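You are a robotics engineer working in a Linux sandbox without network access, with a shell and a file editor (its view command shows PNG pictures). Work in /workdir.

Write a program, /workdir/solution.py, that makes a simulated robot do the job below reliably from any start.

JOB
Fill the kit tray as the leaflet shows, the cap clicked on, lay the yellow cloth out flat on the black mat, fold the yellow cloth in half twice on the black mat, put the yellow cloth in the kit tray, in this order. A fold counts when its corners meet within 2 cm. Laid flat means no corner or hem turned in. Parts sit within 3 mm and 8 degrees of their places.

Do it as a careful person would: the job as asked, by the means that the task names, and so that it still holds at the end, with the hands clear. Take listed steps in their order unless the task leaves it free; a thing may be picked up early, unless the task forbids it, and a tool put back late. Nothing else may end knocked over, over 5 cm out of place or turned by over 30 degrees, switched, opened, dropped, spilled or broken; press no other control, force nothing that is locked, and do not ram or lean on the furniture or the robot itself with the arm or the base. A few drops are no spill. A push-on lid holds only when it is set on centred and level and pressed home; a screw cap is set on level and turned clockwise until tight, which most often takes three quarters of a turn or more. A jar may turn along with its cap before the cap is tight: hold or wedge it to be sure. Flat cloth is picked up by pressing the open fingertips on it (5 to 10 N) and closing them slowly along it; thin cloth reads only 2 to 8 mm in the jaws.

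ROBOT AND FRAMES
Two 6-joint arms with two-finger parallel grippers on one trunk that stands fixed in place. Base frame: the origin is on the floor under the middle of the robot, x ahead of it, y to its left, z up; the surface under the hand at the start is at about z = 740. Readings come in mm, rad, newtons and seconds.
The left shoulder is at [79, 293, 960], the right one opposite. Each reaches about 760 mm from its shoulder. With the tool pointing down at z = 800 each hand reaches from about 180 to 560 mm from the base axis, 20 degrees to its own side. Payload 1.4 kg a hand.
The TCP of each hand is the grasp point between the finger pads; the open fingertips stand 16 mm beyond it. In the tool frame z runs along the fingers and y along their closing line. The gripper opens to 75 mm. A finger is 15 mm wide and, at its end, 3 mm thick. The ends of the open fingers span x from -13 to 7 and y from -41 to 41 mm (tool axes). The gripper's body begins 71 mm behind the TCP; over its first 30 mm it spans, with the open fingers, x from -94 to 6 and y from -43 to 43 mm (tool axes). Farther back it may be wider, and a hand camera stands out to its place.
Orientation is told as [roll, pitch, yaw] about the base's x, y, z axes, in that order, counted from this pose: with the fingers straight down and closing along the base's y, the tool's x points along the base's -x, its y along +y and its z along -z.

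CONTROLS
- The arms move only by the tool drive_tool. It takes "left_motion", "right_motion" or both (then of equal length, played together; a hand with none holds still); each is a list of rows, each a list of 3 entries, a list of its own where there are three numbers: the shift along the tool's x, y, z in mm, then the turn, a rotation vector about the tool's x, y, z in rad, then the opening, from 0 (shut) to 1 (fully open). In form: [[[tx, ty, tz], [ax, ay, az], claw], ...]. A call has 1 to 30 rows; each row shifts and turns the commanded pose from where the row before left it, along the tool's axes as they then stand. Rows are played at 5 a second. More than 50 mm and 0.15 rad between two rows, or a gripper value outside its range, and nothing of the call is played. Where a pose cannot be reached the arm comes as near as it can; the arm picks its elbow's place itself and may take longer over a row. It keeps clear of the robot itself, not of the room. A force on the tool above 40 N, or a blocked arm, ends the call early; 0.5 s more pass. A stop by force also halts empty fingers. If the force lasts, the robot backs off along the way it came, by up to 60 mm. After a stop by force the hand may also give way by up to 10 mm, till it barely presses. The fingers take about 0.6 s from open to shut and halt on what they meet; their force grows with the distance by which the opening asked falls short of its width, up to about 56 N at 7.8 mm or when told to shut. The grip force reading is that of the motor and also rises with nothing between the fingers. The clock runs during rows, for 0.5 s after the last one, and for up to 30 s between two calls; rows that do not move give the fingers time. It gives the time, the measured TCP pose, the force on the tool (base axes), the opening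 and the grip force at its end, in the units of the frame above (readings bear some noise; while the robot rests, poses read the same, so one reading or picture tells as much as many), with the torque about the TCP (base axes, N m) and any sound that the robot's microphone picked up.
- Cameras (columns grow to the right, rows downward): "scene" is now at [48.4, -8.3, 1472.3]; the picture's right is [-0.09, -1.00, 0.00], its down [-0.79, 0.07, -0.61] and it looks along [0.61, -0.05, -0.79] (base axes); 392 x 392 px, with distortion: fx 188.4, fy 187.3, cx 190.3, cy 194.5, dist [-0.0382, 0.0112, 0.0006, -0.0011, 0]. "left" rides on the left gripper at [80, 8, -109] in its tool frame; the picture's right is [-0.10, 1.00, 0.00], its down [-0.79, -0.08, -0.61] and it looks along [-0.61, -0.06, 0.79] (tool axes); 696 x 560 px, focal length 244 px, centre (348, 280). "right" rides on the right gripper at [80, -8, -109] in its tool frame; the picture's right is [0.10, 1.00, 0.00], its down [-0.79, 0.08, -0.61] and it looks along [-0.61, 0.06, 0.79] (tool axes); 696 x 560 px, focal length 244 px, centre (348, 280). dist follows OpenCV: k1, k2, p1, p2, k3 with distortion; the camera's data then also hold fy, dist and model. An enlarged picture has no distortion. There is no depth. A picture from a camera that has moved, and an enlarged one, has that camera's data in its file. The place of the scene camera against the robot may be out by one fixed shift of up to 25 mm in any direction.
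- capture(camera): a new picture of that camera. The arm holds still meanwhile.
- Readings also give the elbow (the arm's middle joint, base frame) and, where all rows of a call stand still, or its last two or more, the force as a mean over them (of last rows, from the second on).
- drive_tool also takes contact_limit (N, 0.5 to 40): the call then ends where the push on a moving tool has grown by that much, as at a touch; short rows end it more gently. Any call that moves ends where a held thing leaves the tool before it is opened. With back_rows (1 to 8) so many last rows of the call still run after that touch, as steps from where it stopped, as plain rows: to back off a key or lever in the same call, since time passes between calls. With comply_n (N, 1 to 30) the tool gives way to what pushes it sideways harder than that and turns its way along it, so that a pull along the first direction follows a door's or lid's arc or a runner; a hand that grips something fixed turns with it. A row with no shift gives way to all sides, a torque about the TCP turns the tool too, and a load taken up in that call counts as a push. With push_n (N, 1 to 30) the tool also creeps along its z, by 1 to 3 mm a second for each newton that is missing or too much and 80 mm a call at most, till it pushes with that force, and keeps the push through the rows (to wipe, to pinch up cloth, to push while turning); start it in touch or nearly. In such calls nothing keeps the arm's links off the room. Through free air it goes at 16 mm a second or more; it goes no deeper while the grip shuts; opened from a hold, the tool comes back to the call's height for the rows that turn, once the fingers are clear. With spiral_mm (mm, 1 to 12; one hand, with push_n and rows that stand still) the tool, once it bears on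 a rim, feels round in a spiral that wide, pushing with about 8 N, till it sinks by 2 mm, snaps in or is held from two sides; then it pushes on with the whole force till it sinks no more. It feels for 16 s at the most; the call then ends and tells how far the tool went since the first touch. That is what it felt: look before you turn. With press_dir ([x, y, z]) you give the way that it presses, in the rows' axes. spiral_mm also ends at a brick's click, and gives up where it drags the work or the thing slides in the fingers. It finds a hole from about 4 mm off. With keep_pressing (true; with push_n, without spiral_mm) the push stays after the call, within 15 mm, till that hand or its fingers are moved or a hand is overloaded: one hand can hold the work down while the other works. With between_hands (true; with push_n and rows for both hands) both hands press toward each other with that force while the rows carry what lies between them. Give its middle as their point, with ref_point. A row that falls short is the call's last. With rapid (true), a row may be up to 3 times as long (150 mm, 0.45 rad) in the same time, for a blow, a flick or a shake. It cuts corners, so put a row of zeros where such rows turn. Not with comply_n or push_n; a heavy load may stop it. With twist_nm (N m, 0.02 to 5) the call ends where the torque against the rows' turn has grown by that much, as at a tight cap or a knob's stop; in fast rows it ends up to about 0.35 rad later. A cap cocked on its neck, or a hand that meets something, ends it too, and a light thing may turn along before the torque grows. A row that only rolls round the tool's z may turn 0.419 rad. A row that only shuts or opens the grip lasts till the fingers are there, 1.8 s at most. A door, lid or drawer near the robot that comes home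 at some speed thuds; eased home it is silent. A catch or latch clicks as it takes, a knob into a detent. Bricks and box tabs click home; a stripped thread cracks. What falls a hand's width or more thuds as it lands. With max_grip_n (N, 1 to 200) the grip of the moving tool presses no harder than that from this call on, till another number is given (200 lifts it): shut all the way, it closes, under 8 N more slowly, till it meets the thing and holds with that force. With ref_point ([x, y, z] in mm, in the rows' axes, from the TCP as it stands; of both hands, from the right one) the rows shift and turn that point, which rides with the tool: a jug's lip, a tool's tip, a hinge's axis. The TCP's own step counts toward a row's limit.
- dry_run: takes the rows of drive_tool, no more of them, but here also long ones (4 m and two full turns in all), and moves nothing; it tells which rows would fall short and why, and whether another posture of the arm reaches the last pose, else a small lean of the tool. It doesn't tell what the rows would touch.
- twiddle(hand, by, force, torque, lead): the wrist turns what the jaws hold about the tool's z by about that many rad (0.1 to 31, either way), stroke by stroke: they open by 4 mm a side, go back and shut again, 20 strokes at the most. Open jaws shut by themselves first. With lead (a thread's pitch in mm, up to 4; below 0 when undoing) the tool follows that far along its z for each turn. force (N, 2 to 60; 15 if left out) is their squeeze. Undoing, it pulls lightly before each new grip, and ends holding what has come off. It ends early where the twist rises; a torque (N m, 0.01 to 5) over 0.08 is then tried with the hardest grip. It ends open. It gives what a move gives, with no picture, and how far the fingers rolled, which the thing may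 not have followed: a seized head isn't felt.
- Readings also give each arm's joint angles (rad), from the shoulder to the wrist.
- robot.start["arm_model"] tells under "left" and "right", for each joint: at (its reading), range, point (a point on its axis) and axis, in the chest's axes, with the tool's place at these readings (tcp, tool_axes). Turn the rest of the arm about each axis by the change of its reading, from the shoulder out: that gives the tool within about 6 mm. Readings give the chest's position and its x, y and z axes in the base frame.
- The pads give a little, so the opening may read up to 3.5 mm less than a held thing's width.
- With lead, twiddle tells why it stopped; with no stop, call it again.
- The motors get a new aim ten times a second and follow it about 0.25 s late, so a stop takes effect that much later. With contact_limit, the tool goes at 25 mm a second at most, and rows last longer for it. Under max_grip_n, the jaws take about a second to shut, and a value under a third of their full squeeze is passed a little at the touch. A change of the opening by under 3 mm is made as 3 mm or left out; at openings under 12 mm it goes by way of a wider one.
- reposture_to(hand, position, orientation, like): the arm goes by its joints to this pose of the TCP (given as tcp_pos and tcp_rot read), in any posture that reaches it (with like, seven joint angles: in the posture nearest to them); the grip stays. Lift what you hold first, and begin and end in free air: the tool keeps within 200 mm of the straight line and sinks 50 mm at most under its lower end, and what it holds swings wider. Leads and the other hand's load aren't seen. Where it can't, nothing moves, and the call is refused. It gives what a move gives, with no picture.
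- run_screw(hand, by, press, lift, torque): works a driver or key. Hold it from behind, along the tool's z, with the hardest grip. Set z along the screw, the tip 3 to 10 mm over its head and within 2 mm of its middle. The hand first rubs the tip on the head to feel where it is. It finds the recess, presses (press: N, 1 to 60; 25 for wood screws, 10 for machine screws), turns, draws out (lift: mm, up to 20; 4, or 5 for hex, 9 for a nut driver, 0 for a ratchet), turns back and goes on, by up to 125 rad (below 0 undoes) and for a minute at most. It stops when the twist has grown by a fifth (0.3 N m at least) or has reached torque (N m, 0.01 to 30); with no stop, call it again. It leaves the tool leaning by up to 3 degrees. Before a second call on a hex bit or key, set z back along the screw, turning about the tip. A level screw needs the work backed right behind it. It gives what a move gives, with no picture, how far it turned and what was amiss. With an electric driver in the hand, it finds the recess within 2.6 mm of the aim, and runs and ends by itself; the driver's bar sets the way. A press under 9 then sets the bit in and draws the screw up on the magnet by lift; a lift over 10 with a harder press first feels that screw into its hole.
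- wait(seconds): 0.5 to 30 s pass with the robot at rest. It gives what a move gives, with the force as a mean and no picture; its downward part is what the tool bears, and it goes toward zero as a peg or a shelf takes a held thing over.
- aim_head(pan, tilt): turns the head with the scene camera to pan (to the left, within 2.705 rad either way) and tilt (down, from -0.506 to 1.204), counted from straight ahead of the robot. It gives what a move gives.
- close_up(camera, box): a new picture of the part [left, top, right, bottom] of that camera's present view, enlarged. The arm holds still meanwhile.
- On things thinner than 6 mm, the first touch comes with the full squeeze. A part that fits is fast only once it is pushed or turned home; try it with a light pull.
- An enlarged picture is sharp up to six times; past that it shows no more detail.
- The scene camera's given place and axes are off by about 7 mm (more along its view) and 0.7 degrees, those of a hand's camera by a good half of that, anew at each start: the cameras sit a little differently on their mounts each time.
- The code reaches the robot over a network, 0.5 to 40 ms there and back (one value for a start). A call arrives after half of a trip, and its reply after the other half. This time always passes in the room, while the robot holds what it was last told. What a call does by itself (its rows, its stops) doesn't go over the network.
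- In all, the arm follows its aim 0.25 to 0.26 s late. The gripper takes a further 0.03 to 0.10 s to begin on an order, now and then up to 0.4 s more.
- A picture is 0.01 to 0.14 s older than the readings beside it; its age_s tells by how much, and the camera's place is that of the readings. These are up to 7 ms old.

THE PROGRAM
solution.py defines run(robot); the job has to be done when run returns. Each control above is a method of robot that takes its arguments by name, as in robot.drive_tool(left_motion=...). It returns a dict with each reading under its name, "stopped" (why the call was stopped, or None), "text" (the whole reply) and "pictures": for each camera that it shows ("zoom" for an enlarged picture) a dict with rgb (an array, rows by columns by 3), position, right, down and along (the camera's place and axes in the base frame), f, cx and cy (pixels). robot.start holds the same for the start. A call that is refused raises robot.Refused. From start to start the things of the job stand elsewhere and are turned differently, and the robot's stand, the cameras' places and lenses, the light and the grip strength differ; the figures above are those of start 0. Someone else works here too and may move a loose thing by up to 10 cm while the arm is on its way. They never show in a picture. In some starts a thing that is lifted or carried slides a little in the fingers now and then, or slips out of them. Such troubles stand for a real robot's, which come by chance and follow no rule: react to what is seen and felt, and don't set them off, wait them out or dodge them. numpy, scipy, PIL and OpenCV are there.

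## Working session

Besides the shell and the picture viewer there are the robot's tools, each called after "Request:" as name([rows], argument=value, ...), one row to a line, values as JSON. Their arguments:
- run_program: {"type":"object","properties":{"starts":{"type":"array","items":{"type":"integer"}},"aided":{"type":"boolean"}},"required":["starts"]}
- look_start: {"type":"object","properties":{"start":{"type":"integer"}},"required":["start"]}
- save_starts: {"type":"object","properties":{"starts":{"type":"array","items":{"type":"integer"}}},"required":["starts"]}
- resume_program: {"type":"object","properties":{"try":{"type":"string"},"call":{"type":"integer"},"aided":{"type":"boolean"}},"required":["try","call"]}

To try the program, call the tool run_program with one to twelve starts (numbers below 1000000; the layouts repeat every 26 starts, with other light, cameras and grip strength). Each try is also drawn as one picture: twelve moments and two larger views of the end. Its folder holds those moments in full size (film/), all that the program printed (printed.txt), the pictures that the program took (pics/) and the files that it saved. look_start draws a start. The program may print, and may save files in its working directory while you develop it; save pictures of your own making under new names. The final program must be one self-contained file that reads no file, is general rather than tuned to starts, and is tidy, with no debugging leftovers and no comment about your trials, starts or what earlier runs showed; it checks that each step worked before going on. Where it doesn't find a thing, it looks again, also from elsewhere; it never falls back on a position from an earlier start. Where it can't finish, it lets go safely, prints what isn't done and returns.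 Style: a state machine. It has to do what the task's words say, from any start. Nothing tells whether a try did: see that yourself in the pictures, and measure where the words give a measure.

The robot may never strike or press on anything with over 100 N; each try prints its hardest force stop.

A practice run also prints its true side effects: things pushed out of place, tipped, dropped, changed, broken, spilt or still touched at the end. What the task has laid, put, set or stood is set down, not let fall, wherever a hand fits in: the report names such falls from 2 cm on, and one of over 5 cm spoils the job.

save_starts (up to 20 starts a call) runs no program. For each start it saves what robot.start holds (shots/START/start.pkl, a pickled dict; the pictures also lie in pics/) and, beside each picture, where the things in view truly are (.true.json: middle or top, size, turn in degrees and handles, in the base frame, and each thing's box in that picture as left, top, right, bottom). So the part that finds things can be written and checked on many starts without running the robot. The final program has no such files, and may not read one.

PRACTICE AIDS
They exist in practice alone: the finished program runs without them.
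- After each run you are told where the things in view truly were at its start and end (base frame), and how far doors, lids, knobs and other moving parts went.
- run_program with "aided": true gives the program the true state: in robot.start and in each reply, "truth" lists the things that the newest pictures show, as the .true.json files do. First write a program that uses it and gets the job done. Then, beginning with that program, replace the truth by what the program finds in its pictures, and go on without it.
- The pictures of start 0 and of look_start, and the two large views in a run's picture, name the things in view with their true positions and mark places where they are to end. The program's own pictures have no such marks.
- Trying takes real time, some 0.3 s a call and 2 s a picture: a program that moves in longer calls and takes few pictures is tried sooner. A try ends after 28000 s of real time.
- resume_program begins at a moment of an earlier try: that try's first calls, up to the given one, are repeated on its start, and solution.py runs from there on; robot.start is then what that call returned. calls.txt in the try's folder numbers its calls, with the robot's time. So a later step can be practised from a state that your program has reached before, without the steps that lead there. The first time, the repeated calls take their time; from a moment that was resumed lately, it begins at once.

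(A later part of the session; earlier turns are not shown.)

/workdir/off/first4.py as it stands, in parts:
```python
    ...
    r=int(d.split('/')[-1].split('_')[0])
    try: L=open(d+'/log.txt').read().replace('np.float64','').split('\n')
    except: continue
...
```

Request:
run_program(starts=[234,237,238,241,243,247,249,250,252,253,256,258], aided=true)

```text
start 234: the program ran to its end; ended at 723 s after 544 calls; force stops 0; side effects: none; picture: runs/179_start234/film.png
truly, at the start (base frame, mm): screen spray middle [591.0, -107.0, 784.0], turned 45.0 degrees; dust brush middle [651.0, -20.0, 776.0], turned -88.0 degrees; swab tube middle [415.0, -90.0, 773.0], turned 63.0 degrees; spray cap middle [590.0, -185.0, 753.0], turned 167.0 degrees; yellow cloth middle [351.0, 150.0, 757.0], its own corners [[366.0, 262.0, 742.0], [384.0, 178.0, 741.0], [425.0, 74.0, 741.0], [253.0, 154.0, 741.0]], 32% lying open; black mat top [422.0, -135.0, 740.0], turned -90.0 degrees; kit tray top [545.0, 154.0, 744.0], turned -90.0 degrees; kit tray middle [545.0, 185.0, 755.0], turned -90.0 degrees; thumb nut middle [555.0, -355.0, 745.0], turned -90.0 degrees; thumb nut middle [607.0, -355.0, 745.0], turned -90.0 degrees; face plate middle [635.0, -470.0, 755.0], turned -90.0 degrees; panel rest middle [635.0, -470.0, 746.0], turned -90.0 degrees; thumb nut middle [659.0, -355.0, 745.0], turned -90.0 degrees
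truly, at the end (base frame, mm): screen spray middle [612.0, 208.0, 787.0], turned 171.0 degrees; dust brush middle [553.0, 209.0, 780.0], turned -4.0 degrees; swab tube middle [497.0, 211.0, 777.0], turned 131.0 degrees; spray cap middle [612.0, 208.0, 823.0], turned -117.0 degrees; yellow cloth middle [556.0, 80.0, 748.0], its own corners [[595.0, 1.0, 747.0], [596.0, 8.0, 748.0], [592.0, 6.0, 750.0], [592.0, 1.0, 745.0]], 27% lying open; black mat top [422.0, -135.0, 740.0], turned -90.0 degrees; kit tray top [552.0, 87.0, 744.0], turned -92.0 degrees

start 237: the program ran to its end; ended at 769 s after 557 calls; force stops 0; side effects: none; picture: runs/179_start237/film.png
truly, at the start (base frame, mm): screen spray middle [361.0, -264.0, 784.0], turned 113.0 degrees; dust brush middle [406.0, -421.0, 776.0], turned 57.0 degrees; swab tube middle [492.0, -264.0, 773.0], turned 162.0 degrees; spray cap middle [584.0, -208.0, 753.0], turned -31.0 degrees; yellow cloth middle [455.0, 75.0, 757.0], its own corners [[552.0, 140.0, 741.0], [493.0, 66.0, 741.0], [445.0, -36.0, 741.0], [396.0, 139.0, 709.0]], 34% lying open; black mat top [344.0, -182.0, 740.0], turned -135.0 degrees; kit tray top [636.0, -64.0, 744.0], turned -135.0 degrees; thumb nut middle [283.0, -431.0, 745.0], turned -135.0 degrees; thumb nut middle [320.0, -468.0, 745.0], turned -135.0 degrees; thumb nut middle [356.0, -505.0, 745.0], turned -135.0 degrees; thumb nut middle [393.0, -542.0, 745.0], turned -135.0 degrees; face plate middle [258.0, -569.0, 755.0], turned -135.0 degrees; panel rest middle [258.0, -569.0, 746.0], turned -135.0 degrees; kit tray middle [658.0, -43.0, 755.0], turned -135.0 degrees; care kit leaflet middle [761.0, -311.0, 873.0], turned -122.0 degrees
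truly, at the end (base frame, mm): screen spray middle [765.0, -23.0, 787.0], turned 108.0 degrees; dust brush middle [722.0, 19.0, 780.0], turned 53.0 degrees; swab tube middle [684.0, 58.0, 777.0], turned 125.0 degrees; spray cap middle [765.0, -23.0, 823.0], turned -28.0 degrees; yellow cloth middle [625.0, -69.0, 749.0], its own corners [[629.0, -153.0, 755.0], [613.0, -147.0, 755.0], [638.0, -148.0, 747.0], [620.0, -156.0, 746.0]], 27% lying open; black mat top [344.0, -182.0, 740.0], turned -135.0 degrees; kit tray top [637.0, -68.0, 744.0], turned -136.0 degrees; face plate middle [258.0, -569.0, 755.0], turned -135.0 degrees; panel rest middle [258.0, -569.0, 746.0], turned -135.0 degrees; thumb nut middle [283.0, -431.0, 745.0], turned -135.0 degrees; thumb nut middle [320.0, -468.0, 745.0], turned -135.0 degrees; terminal case middle [134.0, -693.0, 766.0], turned -135.0 degrees; thumb nut middle [356.0, -505.0, 745.0], turned -135.0 degrees; thumb nut middle [393.0, -542.0, 745.0], turned -135.0 degrees; encoder knob middle [375.0, -644.0, 747.0], turned -135.0 degrees; keyboard unit middle [-18.0, -756.0, 745.0], turned -133.0 degrees

start 238: the program ran to its end; ended at 709 s after 510 calls; force stops 0; side effects: none; picture: runs/179_start238/film.png
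truly, at the start (base frame, mm): screen spray middle [440.0, 189.0, 784.0], turned 10.0 degrees; dust brush middle [627.0, -40.0, 776.0], turned -26.0 degrees; swab tube middle [621.0, 192.0, 773.0], turned 64.0 degrees; spray cap middle [448.0, 21.0, 753.0], turned 166.0 degrees; yellow cloth middle [371.0, 444.0, 761.0], its own corners [[367.0, 542.0, 742.0], [368.0, 466.0, 741.0], [448.0, 373.0, 741.0], [295.0, 443.0, 741.0]], 29% lying open; black mat top [422.0, 115.0, 740.0], turned -90.0 degrees; kit tray top [545.0, 404.0, 744.0], turned -90.0 degrees; kit tray middle [545.0, 435.0, 755.0], turned -90.0 degrees; terminal case middle [635.0, -395.0, 766.0], turned -90.0 degrees; keyboard unit middle [572.0, -547.0, 745.0], turned -88.0 degrees; face plate middle [635.0, -220.0, 755.0], turned -90.0 degrees; thumb nut middle [555.0, -105.0, 745.0], turned -90.0 degrees; panel rest middle [635.0, -220.0, 746.0], turned -90.0 degrees; thumb nut middle [607.0, -105.0, 745.0], turned -90.0 degrees
truly, at the end (base frame, mm): screen spray middle [596.0, 528.0, 787.0], turned 84.0 degrees; dust brush middle [536.0, 525.0, 780.0], turned 35.0 degrees; swab tube middle [481.0, 523.0, 777.0], turned 94.0 degrees; spray cap middle [596.0, 528.0, 823.0], turned -134.0 degrees; yellow cloth middle [527.0, 399.0, 750.0], its own corners [[477.0, 467.0, 746.0], [480.0, 466.0, 750.0], [484.0, 472.0, 749.0], [478.0, 467.0, 748.0]], 26% lying open; black mat top [422.0, 115.0, 740.0], turned -90.0 degrees; kit tray top [546.0, 404.0, 744.0], turned -87.0 degrees

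start 241: the program ran to its end; ended at 995 s after 686 calls; force stops 0; side effects: none; picture: runs/179_start241/film.png
truly, at the start (base frame, mm): screen spray middle [343.0, -36.0, 784.0], turned -169.0 degrees; dust brush middle [458.0, -394.0, 776.0], turned -154.0 degrees; swab tube middle [561.0, -321.0, 773.0], turned -90.0 degrees; spray cap middle [638.0, -266.0, 753.0], turned 62.0 degrees; yellow cloth middle [308.0, 97.0, 757.0], its own corners [[338.0, 202.0, 741.0], [330.0, 124.0, 741.0], [381.0, 16.0, 752.0], [203.0, 104.0, 741.0]], 33% lying open; black mat top [372.0, -185.0, 740.0], turned -90.0 degrees; kit tray top [495.0, 104.0, 744.0], turned -90.0 degrees; kit tray middle [495.0, 135.0, 755.0], turned -90.0 degrees; thumb nut middle [505.0, -405.0, 745.0], turned -90.0 degrees; thumb nut middle [557.0, -405.0, 745.0], turned -90.0 degrees
truly, at the end (base frame, mm): screen spray middle [545.0, 204.0, 787.0], turned -64.0 degrees; dust brush middle [486.0, 207.0, 780.0], turned -50.0 degrees; swab tube middle [430.0, 211.0, 777.0], turned 12.0 degrees; spray cap middle [545.0, 204.0, 823.0], turned 123.0 degrees; yellow cloth middle [482.0, 80.0, 754.0], its own corners [[528.0, 11.0, 748.0], [501.0, 19.0, 745.0], [536.0, 17.0, 749.0], [525.0, 15.0, 748.0]], 24% lying open; black mat top [372.0, -185.0, 740.0], turned -90.0 degrees; kit tray top [481.0, 85.0, 744.0], turned -93.0 degrees

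start 243: the program ran to its end; ended at 1186 s after 852 calls; force stops 2, the hardest at 40 N; side effects: none; picture: runs/179_start243/film.png
truly, at the start (base frame, mm): screen spray middle [596.0, -28.0, 784.0], turned 19.0 degrees; dust brush middle [672.0, -98.0, 776.0], turned 30.0 degrees; swab tube middle [549.0, -305.0, 773.0], turned 41.0 degrees; spray cap middle [510.0, -74.0, 753.0], turned 57.0 degrees; yellow cloth middle [358.0, 97.0, 757.0], its own corners [[337.0, 211.0, 742.0], [381.0, 118.0, 741.0], [454.0, 47.0, 741.0], [262.0, 69.0, 741.0]], 33% lying open; black mat top [422.0, -135.0, 740.0], turned -90.0 degrees; kit tray top [545.0, 154.0, 744.0], turned -90.0 degrees; kit tray middle [545.0, 185.0, 755.0], turned -90.0 degrees; thumb nut middle [555.0, -355.0, 745.0], turned -90.0 degrees; thumb nut middle [607.0, -355.0, 745.0], turned -90.0 degrees
truly, at the end (base frame, mm): screen spray middle [574.0, 270.0, 787.0], turned 101.0 degrees; dust brush middle [515.0, 272.0, 780.0], turned 96.0 degrees; swab tube middle [460.0, 275.0, 777.0], turned 146.0 degrees; spray cap middle [574.0, 270.0, 823.0], turned 92.0 degrees; yellow cloth middle [443.0, -7.0, 744.0], its own corners [[501.0, 54.0, 741.0], [499.0, 55.0, 742.0], [500.0, 54.0, 743.0], [505.0, 50.0, 748.0]], 27% lying open; black mat top [422.0, -135.0, 740.0], turned -90.0 degrees; kit tray top [512.0, 150.0, 744.0], turned -93.0 degrees

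start 247: the program ran to its end; ended at 781 s after 545 calls; force stops 0; side effects: none; picture: runs/179_start247/film.png
truly, at the start (base frame, mm): screen spray middle [407.0, -13.0, 784.0], turned 120.0 degrees; dust brush middle [551.0, -151.0, 776.0], turned 142.0 degrees; swab tube middle [470.0, -336.0, 773.0], turned 63.0 degrees; spray cap middle [453.0, -243.0, 753.0], turned -48.0 degrees; yellow cloth middle [464.0, 111.0, 759.0], its own corners [[529.0, 198.0, 741.0], [495.0, 108.0, 741.0], [487.0, 7.0, 741.0], [389.0, 159.0, 741.0]], 29% lying open; black mat top [344.0, -111.0, 740.0], turned -135.0 degrees; kit tray top [636.0, 6.0, 744.0], turned -135.0 degrees; face plate middle [258.0, -499.0, 755.0], turned -135.0 degrees; panel rest middle [258.0, -499.0, 746.0], turned -135.0 degrees; thumb nut middle [320.0, -397.0, 745.0], turned -135.0 degrees; thumb nut middle [356.0, -434.0, 745.0], turned -135.0 degrees; thumb nut middle [283.0, -361.0, 745.0], turned -135.0 degrees; thumb nut middle [393.0, -471.0, 745.0], turned -135.0 degrees; encoder knob middle [375.0, -573.0, 747.0], turned -135.0 degrees; encoder knob middle [332.0, -615.0, 747.0], turned -135.0 degrees; terminal case middle [134.0, -622.0, 766.0], turned -135.0 degrees
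truly, at the end (base frame, mm): screen spray middle [758.0, 45.0, 787.0], turned 109.0 degrees; dust brush middle [717.0, 88.0, 780.0], turned 133.0 degrees; swab tube middle [678.0, 127.0, 777.0], turned 76.0 degrees; spray cap middle [758.0, 45.0, 823.0], turned -37.0 degrees; yellow cloth middle [631.0, -11.0, 753.0], its own corners [[633.0, -100.0, 750.0], [620.0, -94.0, 752.0], [628.0, -91.0, 745.0], [630.0, -92.0, 746.0]], 25% lying open; black mat top [344.0, -111.0, 740.0], turned -135.0 degrees; kit tray top [631.0, 0.0, 744.0], turned -136.0 degrees; terminal case middle [134.0, -622.0, 766.0], turned -135.0 degrees; face plate middle [258.0, -499.0, 755.0], turned -135.0 degrees; panel rest middle [258.0, -499.0, 746.0], turned -135.0 degrees; encoder knob middle [332.0, -615.0, 747.0], turned -135.0 degrees; thumb nut middle [283.0, -361.0, 745.0], turned -135.0 degrees; thumb nut middle [320.0, -397.0, 745.0], turned -135.0 degrees; keyboard unit middle [-18.0, -685.0, 745.0], turned -133.0 degrees; thumb nut middle [356.0, -434.0, 745.0], turned -135.0 degrees; encoder knob middle [375.0, -573.0, 747.0], turned -135.0 degrees

start 249: the program ran to its end; ended at 655 s after 480 calls; force stops 0; side effects: none; picture: runs/179_start249/film.png
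truly, at the start (base frame, mm): screen spray middle [360.0, -13.0, 784.0], turned 74.0 degrees; dust brush middle [390.0, -101.0, 776.0], turned 4.0 degrees; swab tube middle [649.0, -10.0, 773.0], turned 170.0 degrees; spray cap middle [474.0, -149.0, 753.0], turned -111.0 degrees; yellow cloth middle [292.0, 273.0, 759.0], its own corners [[285.0, 370.0, 744.0], [304.0, 293.0, 741.0], [376.0, 214.0, 741.0], [193.0, 265.0, 740.0]], 31% lying open; black mat top [372.0, -85.0, 740.0], turned -90.0 degrees; kit tray top [495.0, 204.0, 744.0], turned -90.0 degrees; kit tray middle [495.0, 235.0, 755.0], turned -90.0 degrees; thumb nut middle [505.0, -305.0, 745.0], turned -90.0 degrees; thumb nut middle [557.0, -305.0, 745.0], turned -90.0 degrees; thumb nut middle [609.0, -305.0, 745.0], turned -90.0 degrees
truly, at the end (base frame, mm): screen spray middle [558.0, 266.0, 787.0], turned 178.0 degrees; dust brush middle [499.0, 267.0, 780.0], turned 68.0 degrees; swab tube middle [444.0, 266.0, 777.0], turned -128.0 degrees; spray cap middle [558.0, 266.0, 823.0], turned -67.0 degrees; yellow cloth middle [509.0, 150.0, 748.0], its own corners [[558.0, 81.0, 747.0], [557.0, 78.0, 748.0], [552.0, 79.0, 750.0], [557.0, 81.0, 745.0]], 27% lying open; black mat top [372.0, -85.0, 740.0], turned -90.0 degrees; kit tray top [503.0, 145.0, 744.0], turned -89.0 degrees

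start 250: the program ran to its end; ended at 821 s after 608 calls; force stops 0; side effects: none; picture: runs/179_start250/film.png
truly, at the start (base frame, mm): screen spray middle [545.0, -217.0, 784.0], turned -69.0 degrees; dust brush middle [352.0, -346.0, 776.0], turned -124.0 degrees; swab tube middle [483.0, -255.0, 773.0], turned 131.0 degrees; spray cap middle [406.0, -228.0, 753.0], turned -134.0 degrees; yellow cloth middle [486.0, 100.0, 758.0], its own corners [[581.0, 169.0, 742.0], [512.0, 98.0, 741.0], [483.0, -9.0, 741.0], [422.0, 170.0, 741.0]], 32% lying open; black mat top [309.0, -146.0, 740.0], turned -135.0 degrees; kit tray top [600.0, -29.0, 744.0], turned -135.0 degrees; face plate middle [223.0, -534.0, 755.0], turned -135.0 degrees; panel rest middle [223.0, -534.0, 746.0], turned -135.0 degrees; thumb nut middle [284.0, -433.0, 745.0], turned -135.0 degrees; thumb nut middle [321.0, -470.0, 745.0], turned -135.0 degrees; thumb nut middle [247.0, -396.0, 745.0], turned -135.0 degrees; thumb nut middle [358.0, -506.0, 745.0], turned -135.0 degrees; encoder knob middle [339.0, -608.0, 747.0], turned -135.0 degrees; encoder knob middle [297.0, -651.0, 747.0], turned -135.0 degrees; terminal case middle [99.0, -658.0, 766.0], turned -135.0 degrees
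truly, at the end (base frame, mm): screen spray middle [729.0, 16.0, 787.0], turned -50.0 degrees; dust brush middle [686.0, 58.0, 780.0], turned -127.0 degrees; swab tube middle [648.0, 97.0, 777.0], turned -171.0 degrees; spray cap middle [729.0, 16.0, 823.0], turned -129.0 degrees; yellow cloth middle [596.0, -31.0, 748.0], its own corners [[616.0, -115.0, 748.0], [611.0, -110.0, 752.0], [602.0, -113.0, 745.0], [606.0, -118.0, 745.0]], 27% lying open; black mat top [309.0, -146.0, 740.0], turned -135.0 degrees; kit tray top [602.0, -30.0, 744.0], turned -135.0 degrees; face plate middle [223.0, -534.0, 755.0], turned -135.0 degrees; panel rest middle [223.0, -534.0, 746.0], turned -135.0 degrees; terminal case middle [99.0, -658.0, 766.0], turned -135.0 degrees; thumb nut middle [247.0, -396.0, 745.0], turned -135.0 degrees; thumb nut middle [284.0, -433.0, 745.0], turned -135.0 degrees; thumb nut middle [321.0, -470.0, 745.0], turned -135.0 degrees; encoder knob middle [297.0, -651.0, 747.0], turned -135.0 degrees; thumb nut middle [358.0, -506.0, 745.0], turned -135.0 degrees; encoder knob middle [339.0, -608.0, 747.0], turned -135.0 degrees

start 252: the program ran to its end; ended at 936 s after 670 calls; force stops 0; side effects: none; picture: runs/179_start252/film.png
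truly, at the start (base frame, mm): screen spray middle [479.0, -299.0, 784.0], turned 132.0 degrees; dust brush middle [386.0, -147.0, 776.0], turned 99.0 degrees; swab tube middle [579.0, -287.0, 773.0], turned 180.0 degrees; spray cap middle [525.0, -182.0, 753.0], turned -20.0 degrees; yellow cloth middle [452.0, 117.0, 758.0], its own corners [[540.0, 176.0, 741.0], [476.0, 121.0, 741.0], [435.0, 14.0, 741.0], [390.0, 172.0, 741.0]], 28% lying open; black mat top [344.0, -111.0, 740.0], turned -135.0 degrees; kit tray top [636.0, 6.0, 744.0], turned -135.0 degrees; face plate middle [258.0, -499.0, 755.0], turned -135.0 degrees; panel rest middle [258.0, -499.0, 746.0], turned -135.0 degrees; thumb nut middle [320.0, -397.0, 745.0], turned -135.0 degrees; thumb nut middle [356.0, -434.0, 745.0], turned -135.0 degrees; thumb nut middle [283.0, -361.0, 745.0], turned -135.0 degrees; thumb nut middle [393.0, -471.0, 745.0], turned -135.0 degrees; encoder knob middle [375.0, -573.0, 747.0], turned -135.0 degrees; encoder knob middle [332.0, -615.0, 747.0], turned -135.0 degrees; terminal case middle [134.0, -622.0, 766.0], turned -135.0 degrees
truly, at the end (base frame, mm): screen spray middle [761.0, 45.0, 787.0], turned 161.0 degrees; dust brush middle [720.0, 87.0, 780.0], turned 50.0 degrees; swab tube middle [682.0, 127.0, 777.0], turned -163.0 degrees; spray cap middle [761.0, 45.0, 823.0], turned -37.0 degrees; yellow cloth middle [624.0, -5.0, 748.0], its own corners [[637.0, -88.0, 749.0], [640.0, -87.0, 745.0], [642.0, -91.0, 747.0], [641.0, -89.0, 748.0]], 27% lying open; black mat top [344.0, -111.0, 740.0], turned -135.0 degrees; kit tray top [634.0, 1.0, 744.0], turned -136.0 degrees; face plate middle [258.0, -499.0, 755.0], turned -135.0 degrees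; terminal case middle [134.0, -622.0, 766.0], turned -135.0 degrees; panel rest middle [258.0, -499.0, 746.0], turned -135.0 degrees; thumb nut middle [283.0, -361.0, 745.0], turned -135.0 degrees; thumb nut middle [320.0, -397.0, 745.0], turned -135.0 degrees; encoder knob middle [332.0, -615.0, 747.0], turned -135.0 degrees; thumb nut middle [356.0, -434.0, 745.0], turned -135.0 degrees; encoder knob middle [375.0, -573.0, 747.0], turned -135.0 degrees; keyboard unit middle [-18.0, -685.0, 745.0], turned -133.0 degrees

start 253: the program ran to its end; ended at 1010 s after 461 calls; force stops 0; side effects: none; picture: runs/179_start253/film.png
truly, at the start (base frame, mm): screen spray middle [473.0, -170.0, 784.0], turned 36.0 degrees; dust brush middle [483.0, -234.0, 776.0], turned -74.0 degrees; swab tube middle [318.0, -202.0, 773.0], turned -100.0 degrees; spray cap middle [494.0, -330.0, 753.0], turned 155.0 degrees; yellow cloth middle [518.0, 171.0, 759.0], its own corners [[553.0, 234.0, 741.0], [548.0, 151.0, 741.0], [476.0, 151.0, 810.0], [473.0, 224.0, 742.0]], 20% lying open; black mat top [344.0, -111.0, 740.0], turned -135.0 degrees; kit tray top [609.0, 10.0, 744.0], turned 59.0 degrees; face plate middle [258.0, -499.0, 755.0], turned -135.0 degrees; panel rest middle [258.0, -499.0, 746.0], turned -135.0 degrees; thumb nut middle [320.0, -397.0, 745.0], turned -135.0 degrees; thumb nut middle [356.0, -434.0, 745.0], turned -135.0 degrees; thumb nut middle [283.0, -361.0, 745.0], turned -135.0 degrees; thumb nut middle [393.0, -471.0, 745.0], turned -135.0 degrees; encoder knob middle [375.0, -573.0, 747.0], turned -135.0 degrees; encoder knob middle [332.0, -615.0, 747.0], turned -135.0 degrees; terminal case middle [134.0,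 -622.0, 766.0], turned -135.0 degrees
truly, at the end (base frame, mm): screen spray middle [473.0, -170.0, 784.0], turned 36.0 degrees; dust brush middle [483.0, -234.0, 776.0], turned -74.0 degrees; swab tube middle [318.0, -202.0, 773.0], turned -100.0 degrees; spray cap middle [494.0, -330.0, 753.0], turned 155.0 degrees; yellow cloth middle [595.0, 245.0, 754.0], its own corners [[651.0, 299.0, 728.0], [617.0, 219.0, 742.0], [560.0, 216.0, 802.0], [544.0, 322.0, 741.0]], 25% lying open; black mat top [344.0, -111.0, 740.0], turned -135.0 degrees; kit tray top [609.0, 10.0, 744.0], turned 59.0 degrees; face plate middle [258.0, -499.0, 755.0], turned -135.0 degrees; panel rest middle [258.0, -499.0, 746.0], turned -135.0 degrees; terminal case middle [134.0, -622.0, 766.0], turned -135.0 degrees; thumb nut middle [283.0, -361.0, 745.0], turned -135.0 degrees; thumb nut middle [320.0, -397.0, 745.0], turned -135.0 degrees; encoder knob middle [332.0, -615.0, 747.0], turned -135.0 degrees; thumb nut middle [356.0, -434.0, 745.0], turned -135.0 degrees; encoder knob middle [375.0, -573.0, 747.0], turned -135.0 degrees; thumb nut middle [393.0, -471.0, 745.0], turned -135.0 degrees

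start 256: the program ran to its end; ended at 1031 s after 672 calls; force stops 0; side effects: none; picture: runs/179_start256/film.png
truly, at the start (base frame, mm): screen spray middle [590.0, -242.0, 784.0], turned -37.0 degrees; dust brush middle [560.0, -101.0, 776.0], turned -133.0 degrees; swab tube middle [423.0, -211.0, 773.0], turned 34.0 degrees; spray cap middle [349.0, -139.0, 753.0], turned 133.0 degrees; yellow cloth middle [325.0, 54.0, 757.0], its own corners [[301.0, 165.0, 741.0], [338.0, 75.0, 741.0], [399.0, 17.0, 761.0], [236.0, 42.0, 741.0]], 29% lying open; black mat top [372.0, -185.0, 740.0], turned -90.0 degrees; kit tray top [495.0, 104.0, 744.0], turned -90.0 degrees; kit tray middle [495.0, 135.0, 755.0], turned -90.0 degrees; thumb nut middle [505.0, -405.0, 745.0], turned -90.0 degrees; thumb nut middle [557.0, -405.0, 745.0], turned -90.0 degrees; face plate middle [585.0, -520.0, 755.0], turned -90.0 degrees; panel rest middle [585.0, -520.0, 746.0], turned -90.0 degrees; thumb nut middle [609.0, -405.0, 745.0], turned -90.0 degrees
truly, at the end (base frame, mm): screen spray middle [541.0, 227.0, 787.0], turned -79.0 degrees; dust brush middle [482.0, 227.0, 780.0], turned -81.0 degrees; swab tube middle [427.0, 226.0, 777.0], turned 112.0 degrees; spray cap middle [541.0, 227.0, 823.0], turned -176.0 degrees; yellow cloth middle [338.0, -172.0, 744.0], its own corners [[427.0, -20.0, 741.0], [461.0, -246.0, 741.0], [268.0, -267.0, 741.0], [225.0, -102.0, 741.0]], 88% lying open; black mat top [372.0, -185.0, 740.0], turned -90.0 degrees; kit tray top [487.0, 105.0, 744.0], turned -89.0 degrees

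start 258: the program ran to its end; ended at 765 s after 565 calls; force stops 0; side effects: none; picture: runs/179_start258/film.png
truly, at the start (base frame, mm): screen spray middle [571.0, -262.0, 784.0], turned -19.0 degrees; dust brush middle [436.0, -269.0, 776.0], turned -32.0 degrees; swab tube middle [456.0, -412.0, 773.0], turned -166.0 degrees; spray cap middle [506.0, -132.0, 753.0], turned -127.0 degrees; yellow cloth middle [504.0, 69.0, 757.0], its own corners [[583.0, 151.0, 741.0], [522.0, 90.0, 741.0], [537.0, -35.0, 765.0], [412.0, 116.0, 741.0]], 35% lying open; black mat top [380.0, -146.0, 740.0], turned -135.0 degrees; kit tray top [671.0, -29.0, 744.0], turned -135.0 degrees; face plate middle [293.0, -534.0, 755.0], turned -135.0 degrees; panel rest middle [293.0, -534.0, 746.0], turned -135.0 degrees; thumb nut middle [318.0, -396.0, 745.0], turned -135.0 degrees; thumb nut middle [355.0, -433.0, 745.0], turned -135.0 degrees; thumb nut middle [392.0, -470.0, 745.0], turned -135.0 degrees; terminal case middle [170.0, -658.0, 766.0], turned -135.0 degrees; thumb nut middle [428.0, -506.0, 745.0], turned -135.0 degrees; encoder knob middle [368.0, -651.0, 747.0], turned -135.0 degrees; encoder knob middle [410.0, -608.0, 747.0], turned -135.0 degrees
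truly, at the end (base frame, mm): screen spray middle [796.0, 10.0, 787.0], turned 2.0 degrees; dust brush middle [754.0, 52.0, 780.0], turned -87.0 degrees; swab tube middle [715.0, 91.0, 777.0], turned -161.0 degrees; spray cap middle [796.0, 10.0, 823.0], turned -178.0 degrees; yellow cloth middle [659.0, -37.0, 748.0], its own corners [[658.0, -127.0, 747.0], [659.0, -120.0, 749.0], [657.0, -120.0, 750.0], [657.0, -123.0, 745.0]], 27% lying open; black mat top [380.0, -146.0, 740.0], turned -135.0 degrees; kit tray top [670.0, -36.0, 744.0], turned -135.0 degrees; face plate middle [293.0, -534.0, 755.0], turned -135.0 degrees; terminal case middle [170.0, -658.0, 766.0], turned -135.0 degrees; panel rest middle [293.0, -534.0, 746.0], turned -135.0 degrees; thumb nut middle [318.0, -396.0, 745.0], turned -135.0 degrees; thumb nut middle [355.0, -433.0, 745.0], turned -135.0 degrees; thumb nut middle [392.0, -470.0, 745.0], turned -135.0 degrees; keyboard unit middle [18.0, -721.0, 745.0], turned -133.0 degrees; encoder knob middle [368.0, -651.0, 747.0], turned -135.0 degrees; thumb nut middle [428.0, -506.0, 745.0], turned -135.0 degrees
```

```bash
cd /workdir; for n in 234 243 241 237; do echo "== $n"; awk '/STATE quarter/{p=1} p' runs/179_start$n/log.txt | grep -v "MARK\|unmoved\|stands\|pinned\|   pin \|^#\|truth\|STATE survey\|STATE pack" | sed -e 's/np.float64//g; s/array//g; s/ top.*pairs/ /; s/call [0-9]* //; s/  */ /g' | cut -c1-150 | head -30; done
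```

```text
== 234
STATE quarter 558.5 49 731
 slip gap 2.8 right cost 0.27 [0.7 1.1] [0.6 0.9] floor -1.7
 slip near [-2, -6, 11] [-6, -7, 7] far [-4, 7, 1] [-1, 9, 2] tip [24, -27, 4] max 255
 far [-3. 5.2]
 down near [-4, -8, 9] [-2, 2, 16] far [-2, 6, 1] [2, 7, 3] tip [-27, -26, 11] max 17
 out near [0, -1, 4] [-2, 6, 7] far [-2, 5, 1] [3, 6, 3] tip [-3, -35, 53] max 8
 pat near [-1, -1, 3] [-3, 7, 3] far [-2, 6, 1] [2, 6, 2] tip [-13, -1, 5] max 9
 patted near [-4, -8, 4] [-7, -2, 6] far [-7, -2, 1] [-2, -1, 3] tip [-21, -12, 24] max 7
 shove None ((0.55), ([40., 63.]), -0.5, ['right'])
 slip gap 3.8 right cost 0.27 [0.7 1.1] [0.7 0.9] floor -0.4
 slip near [3, -1, 8] [3, -6, 3] far [-129, -4, 17] [-123, -1, 10] tip [33, -26, 7] max 14
 over [[128, 275, 171], [128, 281, 173], [125, 276, 182], [121, 275, 168]] [6, 8, 10, 11, 11, 15]
 down near [-124, 140, 13] [-116, 136, 12] far [-122, 141, 25] [-123, 147, 16] tip [-83, 163, 14] max 15
 out near [-128, 137, 7] [-125, 136, 5] far [-123, 140, 10] [-125, 144, 8] tip [-60, 121, 71] max 9
 pat near [-128, 138, 8] [-125, 138, 5] far [-123, 141, 10] [-126, 146, 9] tip [-110, 159, 8] max 9
 patted near [-111, 114, 7] [-109, 114, 5] far [-107, 118, 9] [-110, 121, 8] tip [-100, 138, 13] max 8
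STATE inspect 721.7 59 1077
 bed [[81.0, 41.0], [-38.0, 76.0], [-74.0, -43.0], [42.0, -84.0]] [85. 85.]
== 243
STATE quarter 654.2 55 992
 slip gap 2.6 right cost 0.21 [0.7 1.1] [0.7 0.9] floor -3.0
 slip near [1, 10, 10] [-1, 7, 10] far [2, 8, 1] [4, 7, 2] tip [27, -25, 7] max 255
 far [-0.8 5.2]
 down near [-12, 9, 15] [-5, 10, 18] far [6, 4, 1] [8, 2, 2] tip [-24, -26, 10] max 24
 out near [6, 4, 6] [2, 11, 13] far [7, 4, 1] [8, 2, 2] tip [3, -31, 57] max 15
 pat near [6, 6, 8] [3, 13, 7] far [8, 5, 1] [9, 4, 2] tip [-9, -1, 3] max 11
 patted near [5, 3, 3] [2, 9, 7] far [6, 3, 1] [7, 1, 2] tip [-14, -10, 32] max 10
 shove None ((0.66), ([20., 63.]), -0.5, ['right'])
TROUBLE a finger stuck on the mat
TROUBLE a finger stuck on the mat
STATE turn_tray 842.1 68 1317
 stand [((1.04), ([511., 189.]), -1.35), ((0.91), ([511., 189.]), -0.9), ((1.01), ([511., 189.]), -0.45), ((0.64), ([511., 189.]), 0.0), ((0.77), ([51
STATE place_tray 842.1 215 1472
 tray seen [-2.6 0.8] 0.76
 wall 0.0 [11. -8.2 0.9]
TROUBLE the tray did not follow the hand
STATE place_tray 895.9 215 1500
 tray seen [-2.8 0.8] 0.76
 wall 0.0 [12.4 -8.7 0.1]
TROUBLE the tray did not follow the hand
STATE place_tray 919.7 216 1515
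 tray seen [-3. 0.7] 0.78
 wall 0.0 [10.3 -8.3 -1.4]
TROUBLE the tray did not follow the hand
STATE place_tray 943.5 216 1530
 tray seen [-2.7 1.2] 0.76
 wall 0.0 [10.1 -8.5 -0.7]
TROUBLE the tray did not follow the hand
STATE place_tray 967.5 217 1544
== 241
STATE quarter 832.8 71 1235
 slip gap 2.4 right cost 0.19 [0.7 1.1] [0.8 0.9] floor -1.0
 slip near [1, 1, 17] [-5, 4, 12] far [-5, 7, 1] [-2, 10, 6] tip [23, -27, 6] max 253
 far [-4.5 7.8]
 down near [-5, 0, 11] [-3, 11, 18] far [-6, 7, 1] [-2, 8, 8] tip [-31, -26, 12] max 18
 out near [-1, 3, 8] [-5, 14, 5] far [-6, 7, 1] [-2, 8, 7] tip [-5, -33, 55] max 12
 pat near [-1, 3, 3] [-5, 15, 3] far [-6, 7, 1] [-1, 8, 2] tip [-19, -2, 5] max 12
 patted near [-4, -3, 7] [-7, 7, 5] far [-9, 1, 1] [-4, 2, 6] tip [-24, -14, 34] max 11
 shove None ((0.63), ([20., 63.]), -0.5, ['right'])
 slip gap 4.1 right cost 0.44 [0.5 1.1] [0.6 0.9] floor 0.8
 slip near [17, 1, 1] [17, 7, 6] far [-99, -7, 27] [-74, 12, 32] tip [32, -29, 9] max 54
 over [[151, 356, 172], [124, 287, 164], [133, 288, 168], [127, 313, 187]] [10, 32, 35, 51, 70, 75]
 down near [-146, 141, 6] [-158, 159, 28] far [-153, 171, 29] [-169, 192, 8] tip [-130, 162, 15] max 57
 out near [-135, 132, 5] [-166, 145, 13] far [-159, 140, 12] [-163, 140, 11] tip [-97, 128, 77] max 34
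 pat near [-135, 134, 5] [-169, 148, 5] far [-159, 142, 6] [-165, 141, 6] tip [-158, 152, 11] max 36
 patted near [-116, 115, 5] [-151, 123, 5] far [-139, 118, 6] [-144, 117, 6] tip [-137, 127, 14] max 35
STATE inspect 993.3 83 1562
 bed [[79.0, 29.0], [-42.0, 78.0], [-70.0, -50.0], [42.0, -68.0]] [76. 73.]
== 237
STATE quarter 607.5 47 845
 slip gap 2.3 right cost 0.24 [0.7 1.1] [0.8 0.9] floor -0.5
 slip near [5, 6, 5] [-2, 3, 9] far [-1, 6, 1] [2, -7, 1] tip [24, -25, 7] max 254
 far [-1. -1.2]
 down near [-9, 1, 10] [-6, -2, 12] far [3, 5, 3] [4, -7, 1] tip [-26, -31, 12] max 18
 out near [-10, 1, 21] [4, -10, 16] far [3, 6, 3] [4, -6, 1] tip [1, -39, 54] max 25
 pat near [-9, 5, 7] [7, -11, 3] far [1, 7, 3] [3, -4, 1] tip [-15, -8, 5] max 23
 patted near [-8, -3, 13] [8, -19, 9] far [3, 0, 2] [4, -12, 1] tip [-16, -20, 37] max 23
 shove None ((0.9), ([-40., 63.]), -1.0, ['right'])
 slip gap 4.3 right cost 0.3 [0.6 1.1] [0.8 0.9] floor -0.3
 slip near [6, -5, 14] [15, -1, 4] far [-108, -5, 23] [-120, -23, 27] tip [31, -27, 9] max 33
 over [[130, 301, 186], [116, 290, 198], [129, 297, 170], [128, 291, 184]] [11, 15, 17, 18, 22, 32]
 down near [-346, -13, 26] [-353, -4, 12] far [-354, -3, 28] [-336, -7, 39] tip [-334, 18, 16] max 32
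 out near [-341, -23, 9] [-353, -9, 12] far [-348, -16, 21] [-331, -18, 20] tip [-288, -2, 77] max 25
 pat near [-346, -19, 5] [-360, -5, 5] far [-353, -13, 7] [-337, -16, 8] tip [-352, -5, 6] max 25
 patted near [-324, -31, 6] [-338, -18, 7] far [-331, -26, 15] [-314, -25, 15] tip [-328, -20, 20] max 26
STATE inspect 768.1 62 1198
 bed [[50.0, 46.0], [-74.0, 60.0], [-65.0, -68.0], [59.0, -74.0]] [73. 75.]
```

```bash
cd /workdir; grep -v "stands" runs/179_start253/log.txt | sed -e 's/np.float64//g; s/array//g; s/  */ /g' | cut -c1-160 | head -50; cat runs/179_start253/printed.txt | tail -3 | cut -c1-300; n=256; grep "^#\|truth\|stroke\|TROUBLE\|gaps\|draw\|tow\|flaps\|crumple" runs/179_start$n/log.txt | sed -e 's/np.float64//g; s/array//g; s/pairs.*//; s/call [0-9]* //; s/  */ /g' | awk '/^#/{n=substr($1,2)+0} /truth/{t=$0; next} n>=1{ if ($1 ~ /^#/) {gsub(/truth|top.*/,"",t); print $0, t} else print substr($0,1,100)}' | cut -c1-230
```

```text
STATE calibrate 0.0 1 0
STATE survey 90.6 6 106
 peeked brush None
 peeked brush None
 peeked brush None
 peeked brush None
 peeked brush None
 peeked brush None
 peeked brush None
 peeked brush None
 peeked brush None
 peeked brush None
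 peeked brush None
TROUBLE the brush is not in view
STATE survey 218.2 11 206
 peeked brush None
 peeked brush None
 peeked brush None
 peeked brush None
 peeked brush None
 peeked brush None
 peeked brush None
 peeked brush None
 peeked brush None
 peeked brush None
 peeked brush None
STATE clear 346.7 19 294
 clear [501.74 57.26] True
STATE survey 361.2 19 325
 peeked brush None
 peeked brush None
 peeked brush None
 peeked brush None
 peeked brush None
 peeked brush None
 peeked brush None
 peeked brush None
 peeked brush None
 peeked brush None
 peeked brush None
TROUBLE the brush is not in view
STATE survey 483.1 23 420
 peeked brush None
 peeked brush None
 peeked brush None
 peeked brush None
 peeked brush None
 peeked brush None
 peeked brush None
 peeked brush None
#1 area 18462 sides [ 1. 191. 197. 273.] diag [190. 273.] nicks [ 1.9 0.7 9.4 68.4] bulge 206.5   [[-71, 350, 1], [-34, 260, 1], [21, 205, 21], [-136, 227, 1]] 
 gaps 2.3 2.2 width 93 span 154 turn -1.45 lane [0. 0.] 0.0 (-1, 330) 0.0 [42.0, 42.0]
#2 area 36955 sides [259. 161. 213. 147.] diag [268. 293.] nicks [0.9 2.8 7.6 1.2] bulge 11.8   [[72, -23, 1], [20, -57, 1], [-120, -46, 1], [-125, 136, 1]] 
#3 area 31326 sides [164. 296. 131. 270.] diag [220. 394.] nicks [10.3 2.8 15.3 54.1] bulge 30.0   [[14, -213, 1], [-62, 12, 1], [-61, 127, 3], [93, -24, 1]] 
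 tow gap 2.2 right turn 0.55 [[ 67. -44.]
#4 area 27084 sides [ 70. 248. 144. 281.] diag [288. 277.] nicks [ 3.5 4.4 28.5 3.6] bulge 5.2   [[79, -55, 3], [-76, 37, 1], [-66, 177, 1], [-45, 148, 3]] 
#5 area 31006 sides [218. 364. 109. 153.] diag [259. 298.] nicks [13.3 0.6 26.7 0.7] bulge 10.1   [[15, -216, 1], [-42, -4, 1], [-79, 121, 2], [63, -18, 1]] 
STATE crumple 483.6 29 674
#6 area 16006 sides [ 66. 135. 181. 149.] diag [166. 192.] nicks [ 0.6 9. 17.8 29.3] bulge 10.7   [[78, -68, 1], [-41, -24, 2], [58, -17, 5], [70, -21, 1]] 
 gaps 2.0 3.2 width 87 span 154 turn 0.44 lane [0. 0.] 0.0 (-1, 330) 0.0 [42.0, 42.0]
#7 area 33519 sides [159. 144. 266. 197.] diag [255. 277.] nicks [ 0.8 0.2 15.8 48.2] bulge 15.3   [[0, -77, 1], [-98, -57, 3], [-12, 35, 1], [46, -25, 1]] 
TROUBLE the left hand cannot reach [ 396. -187. 768.]
#8 area 34195 sides [179. 152. 238. 184.] diag [270. 261.] nicks [12.4 1.8 21. 22.9] bulge 14.5   [[14, -79, 1], [-98, -57, 3], [-11, 36, 1], [45, -29, 2]] 
 tow gap 2.2 right turn 0.56 [[ 38. -54.]
#9 area 40885 sides [174. 208. 278. 204.] diag [344. 248.] nicks [ 2.6 4.6 76.8 1.1] bulge 31.1   [[97, -72, 2], [-90, -41, 11], [-16, 61, 1], [49, 90, 2]] 
 gaps 1.9 2.1 width 142 span 144 turn -1.34 lane [0. 0.] 0.0 (-1, 330) 0.0 [52.0, 42.0]
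#10 area 42434 sides [178. 211. 259. 191.] diag [313. 274.] nicks [ 0.7 0.8 31.1 32.2] bulge 19.1   [[-130, -54, 1], [-53, 105, 3], [77, 66, 1], [61, -51, 1]] 
 gaps 2.4 1.6 width 139 span 154 turn 0.34 lane [0. 0.] 0.0 (-1, 330) 0.0 [42.0, 42.0]
#11 area 48276 sides [195. 235. 256. 209.] diag [299. 329.] nicks [ 1.3 0.7 23. 41.2] bulge 19.4   [[-136, -79, 1], [-102, 121, 5], [60, 78, 1], [55, -67, 1]] 
 tow gap 2.2 right turn 0.53 [[ 50. -57.]
#12 area 36813 sides [229. 246. 206. 128.] diag [309. 242.] nicks [ 4. 3. 41.4 9.6] bulge 17.1   [[-65, -102, 1], [-100, 116, 3], [69, 85, 1], [71, 59, 2]] 
 gaps 2.2 2.4 width 157 span 157 turn -0.24 lane [0. 0.] 0.0 (-1, 330) 0.0 [42.0, 42.0]
#13 area 54892 sides [239. 257. 248. 199.] diag [319. 345.] nicks [ 6.4 26.5 1. 25.6] bulge 13.8   [[-148, -131, 1], [-137, 96, 1], [78, 75, 1], [63, -75, 1]] 
 gaps 3.7 2.1 width 141 span 154 turn 1.67 lane [0. 0.] 0.0 (-1, 330) 0.0 [42.0, 42.0]
#14 area 53016 sides [211. 213. 235. 262.] diag [306. 343.] nicks [25.2 1. 1.3 18.4] bulge 13.8   [[101, -102, 1], [-99, -78, 1], [-122, 126, 1], [42, 109, 1]] 
 gaps 2.1 2.8 width 135 span 154 turn 1.74 lane [0. 0.] 0.0 (-1, 330) 0.0 [42.0, 42.0]
#15 area 57553 sides [248. 208. 244. 266.] diag [327. 353.] nicks [ 2.4 21.7 3.2 28.4] bulge 10.5   [[55, 165, 1], [89, -61, 1], [-104, -82, 1], [-147, 83, 1]] 
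```

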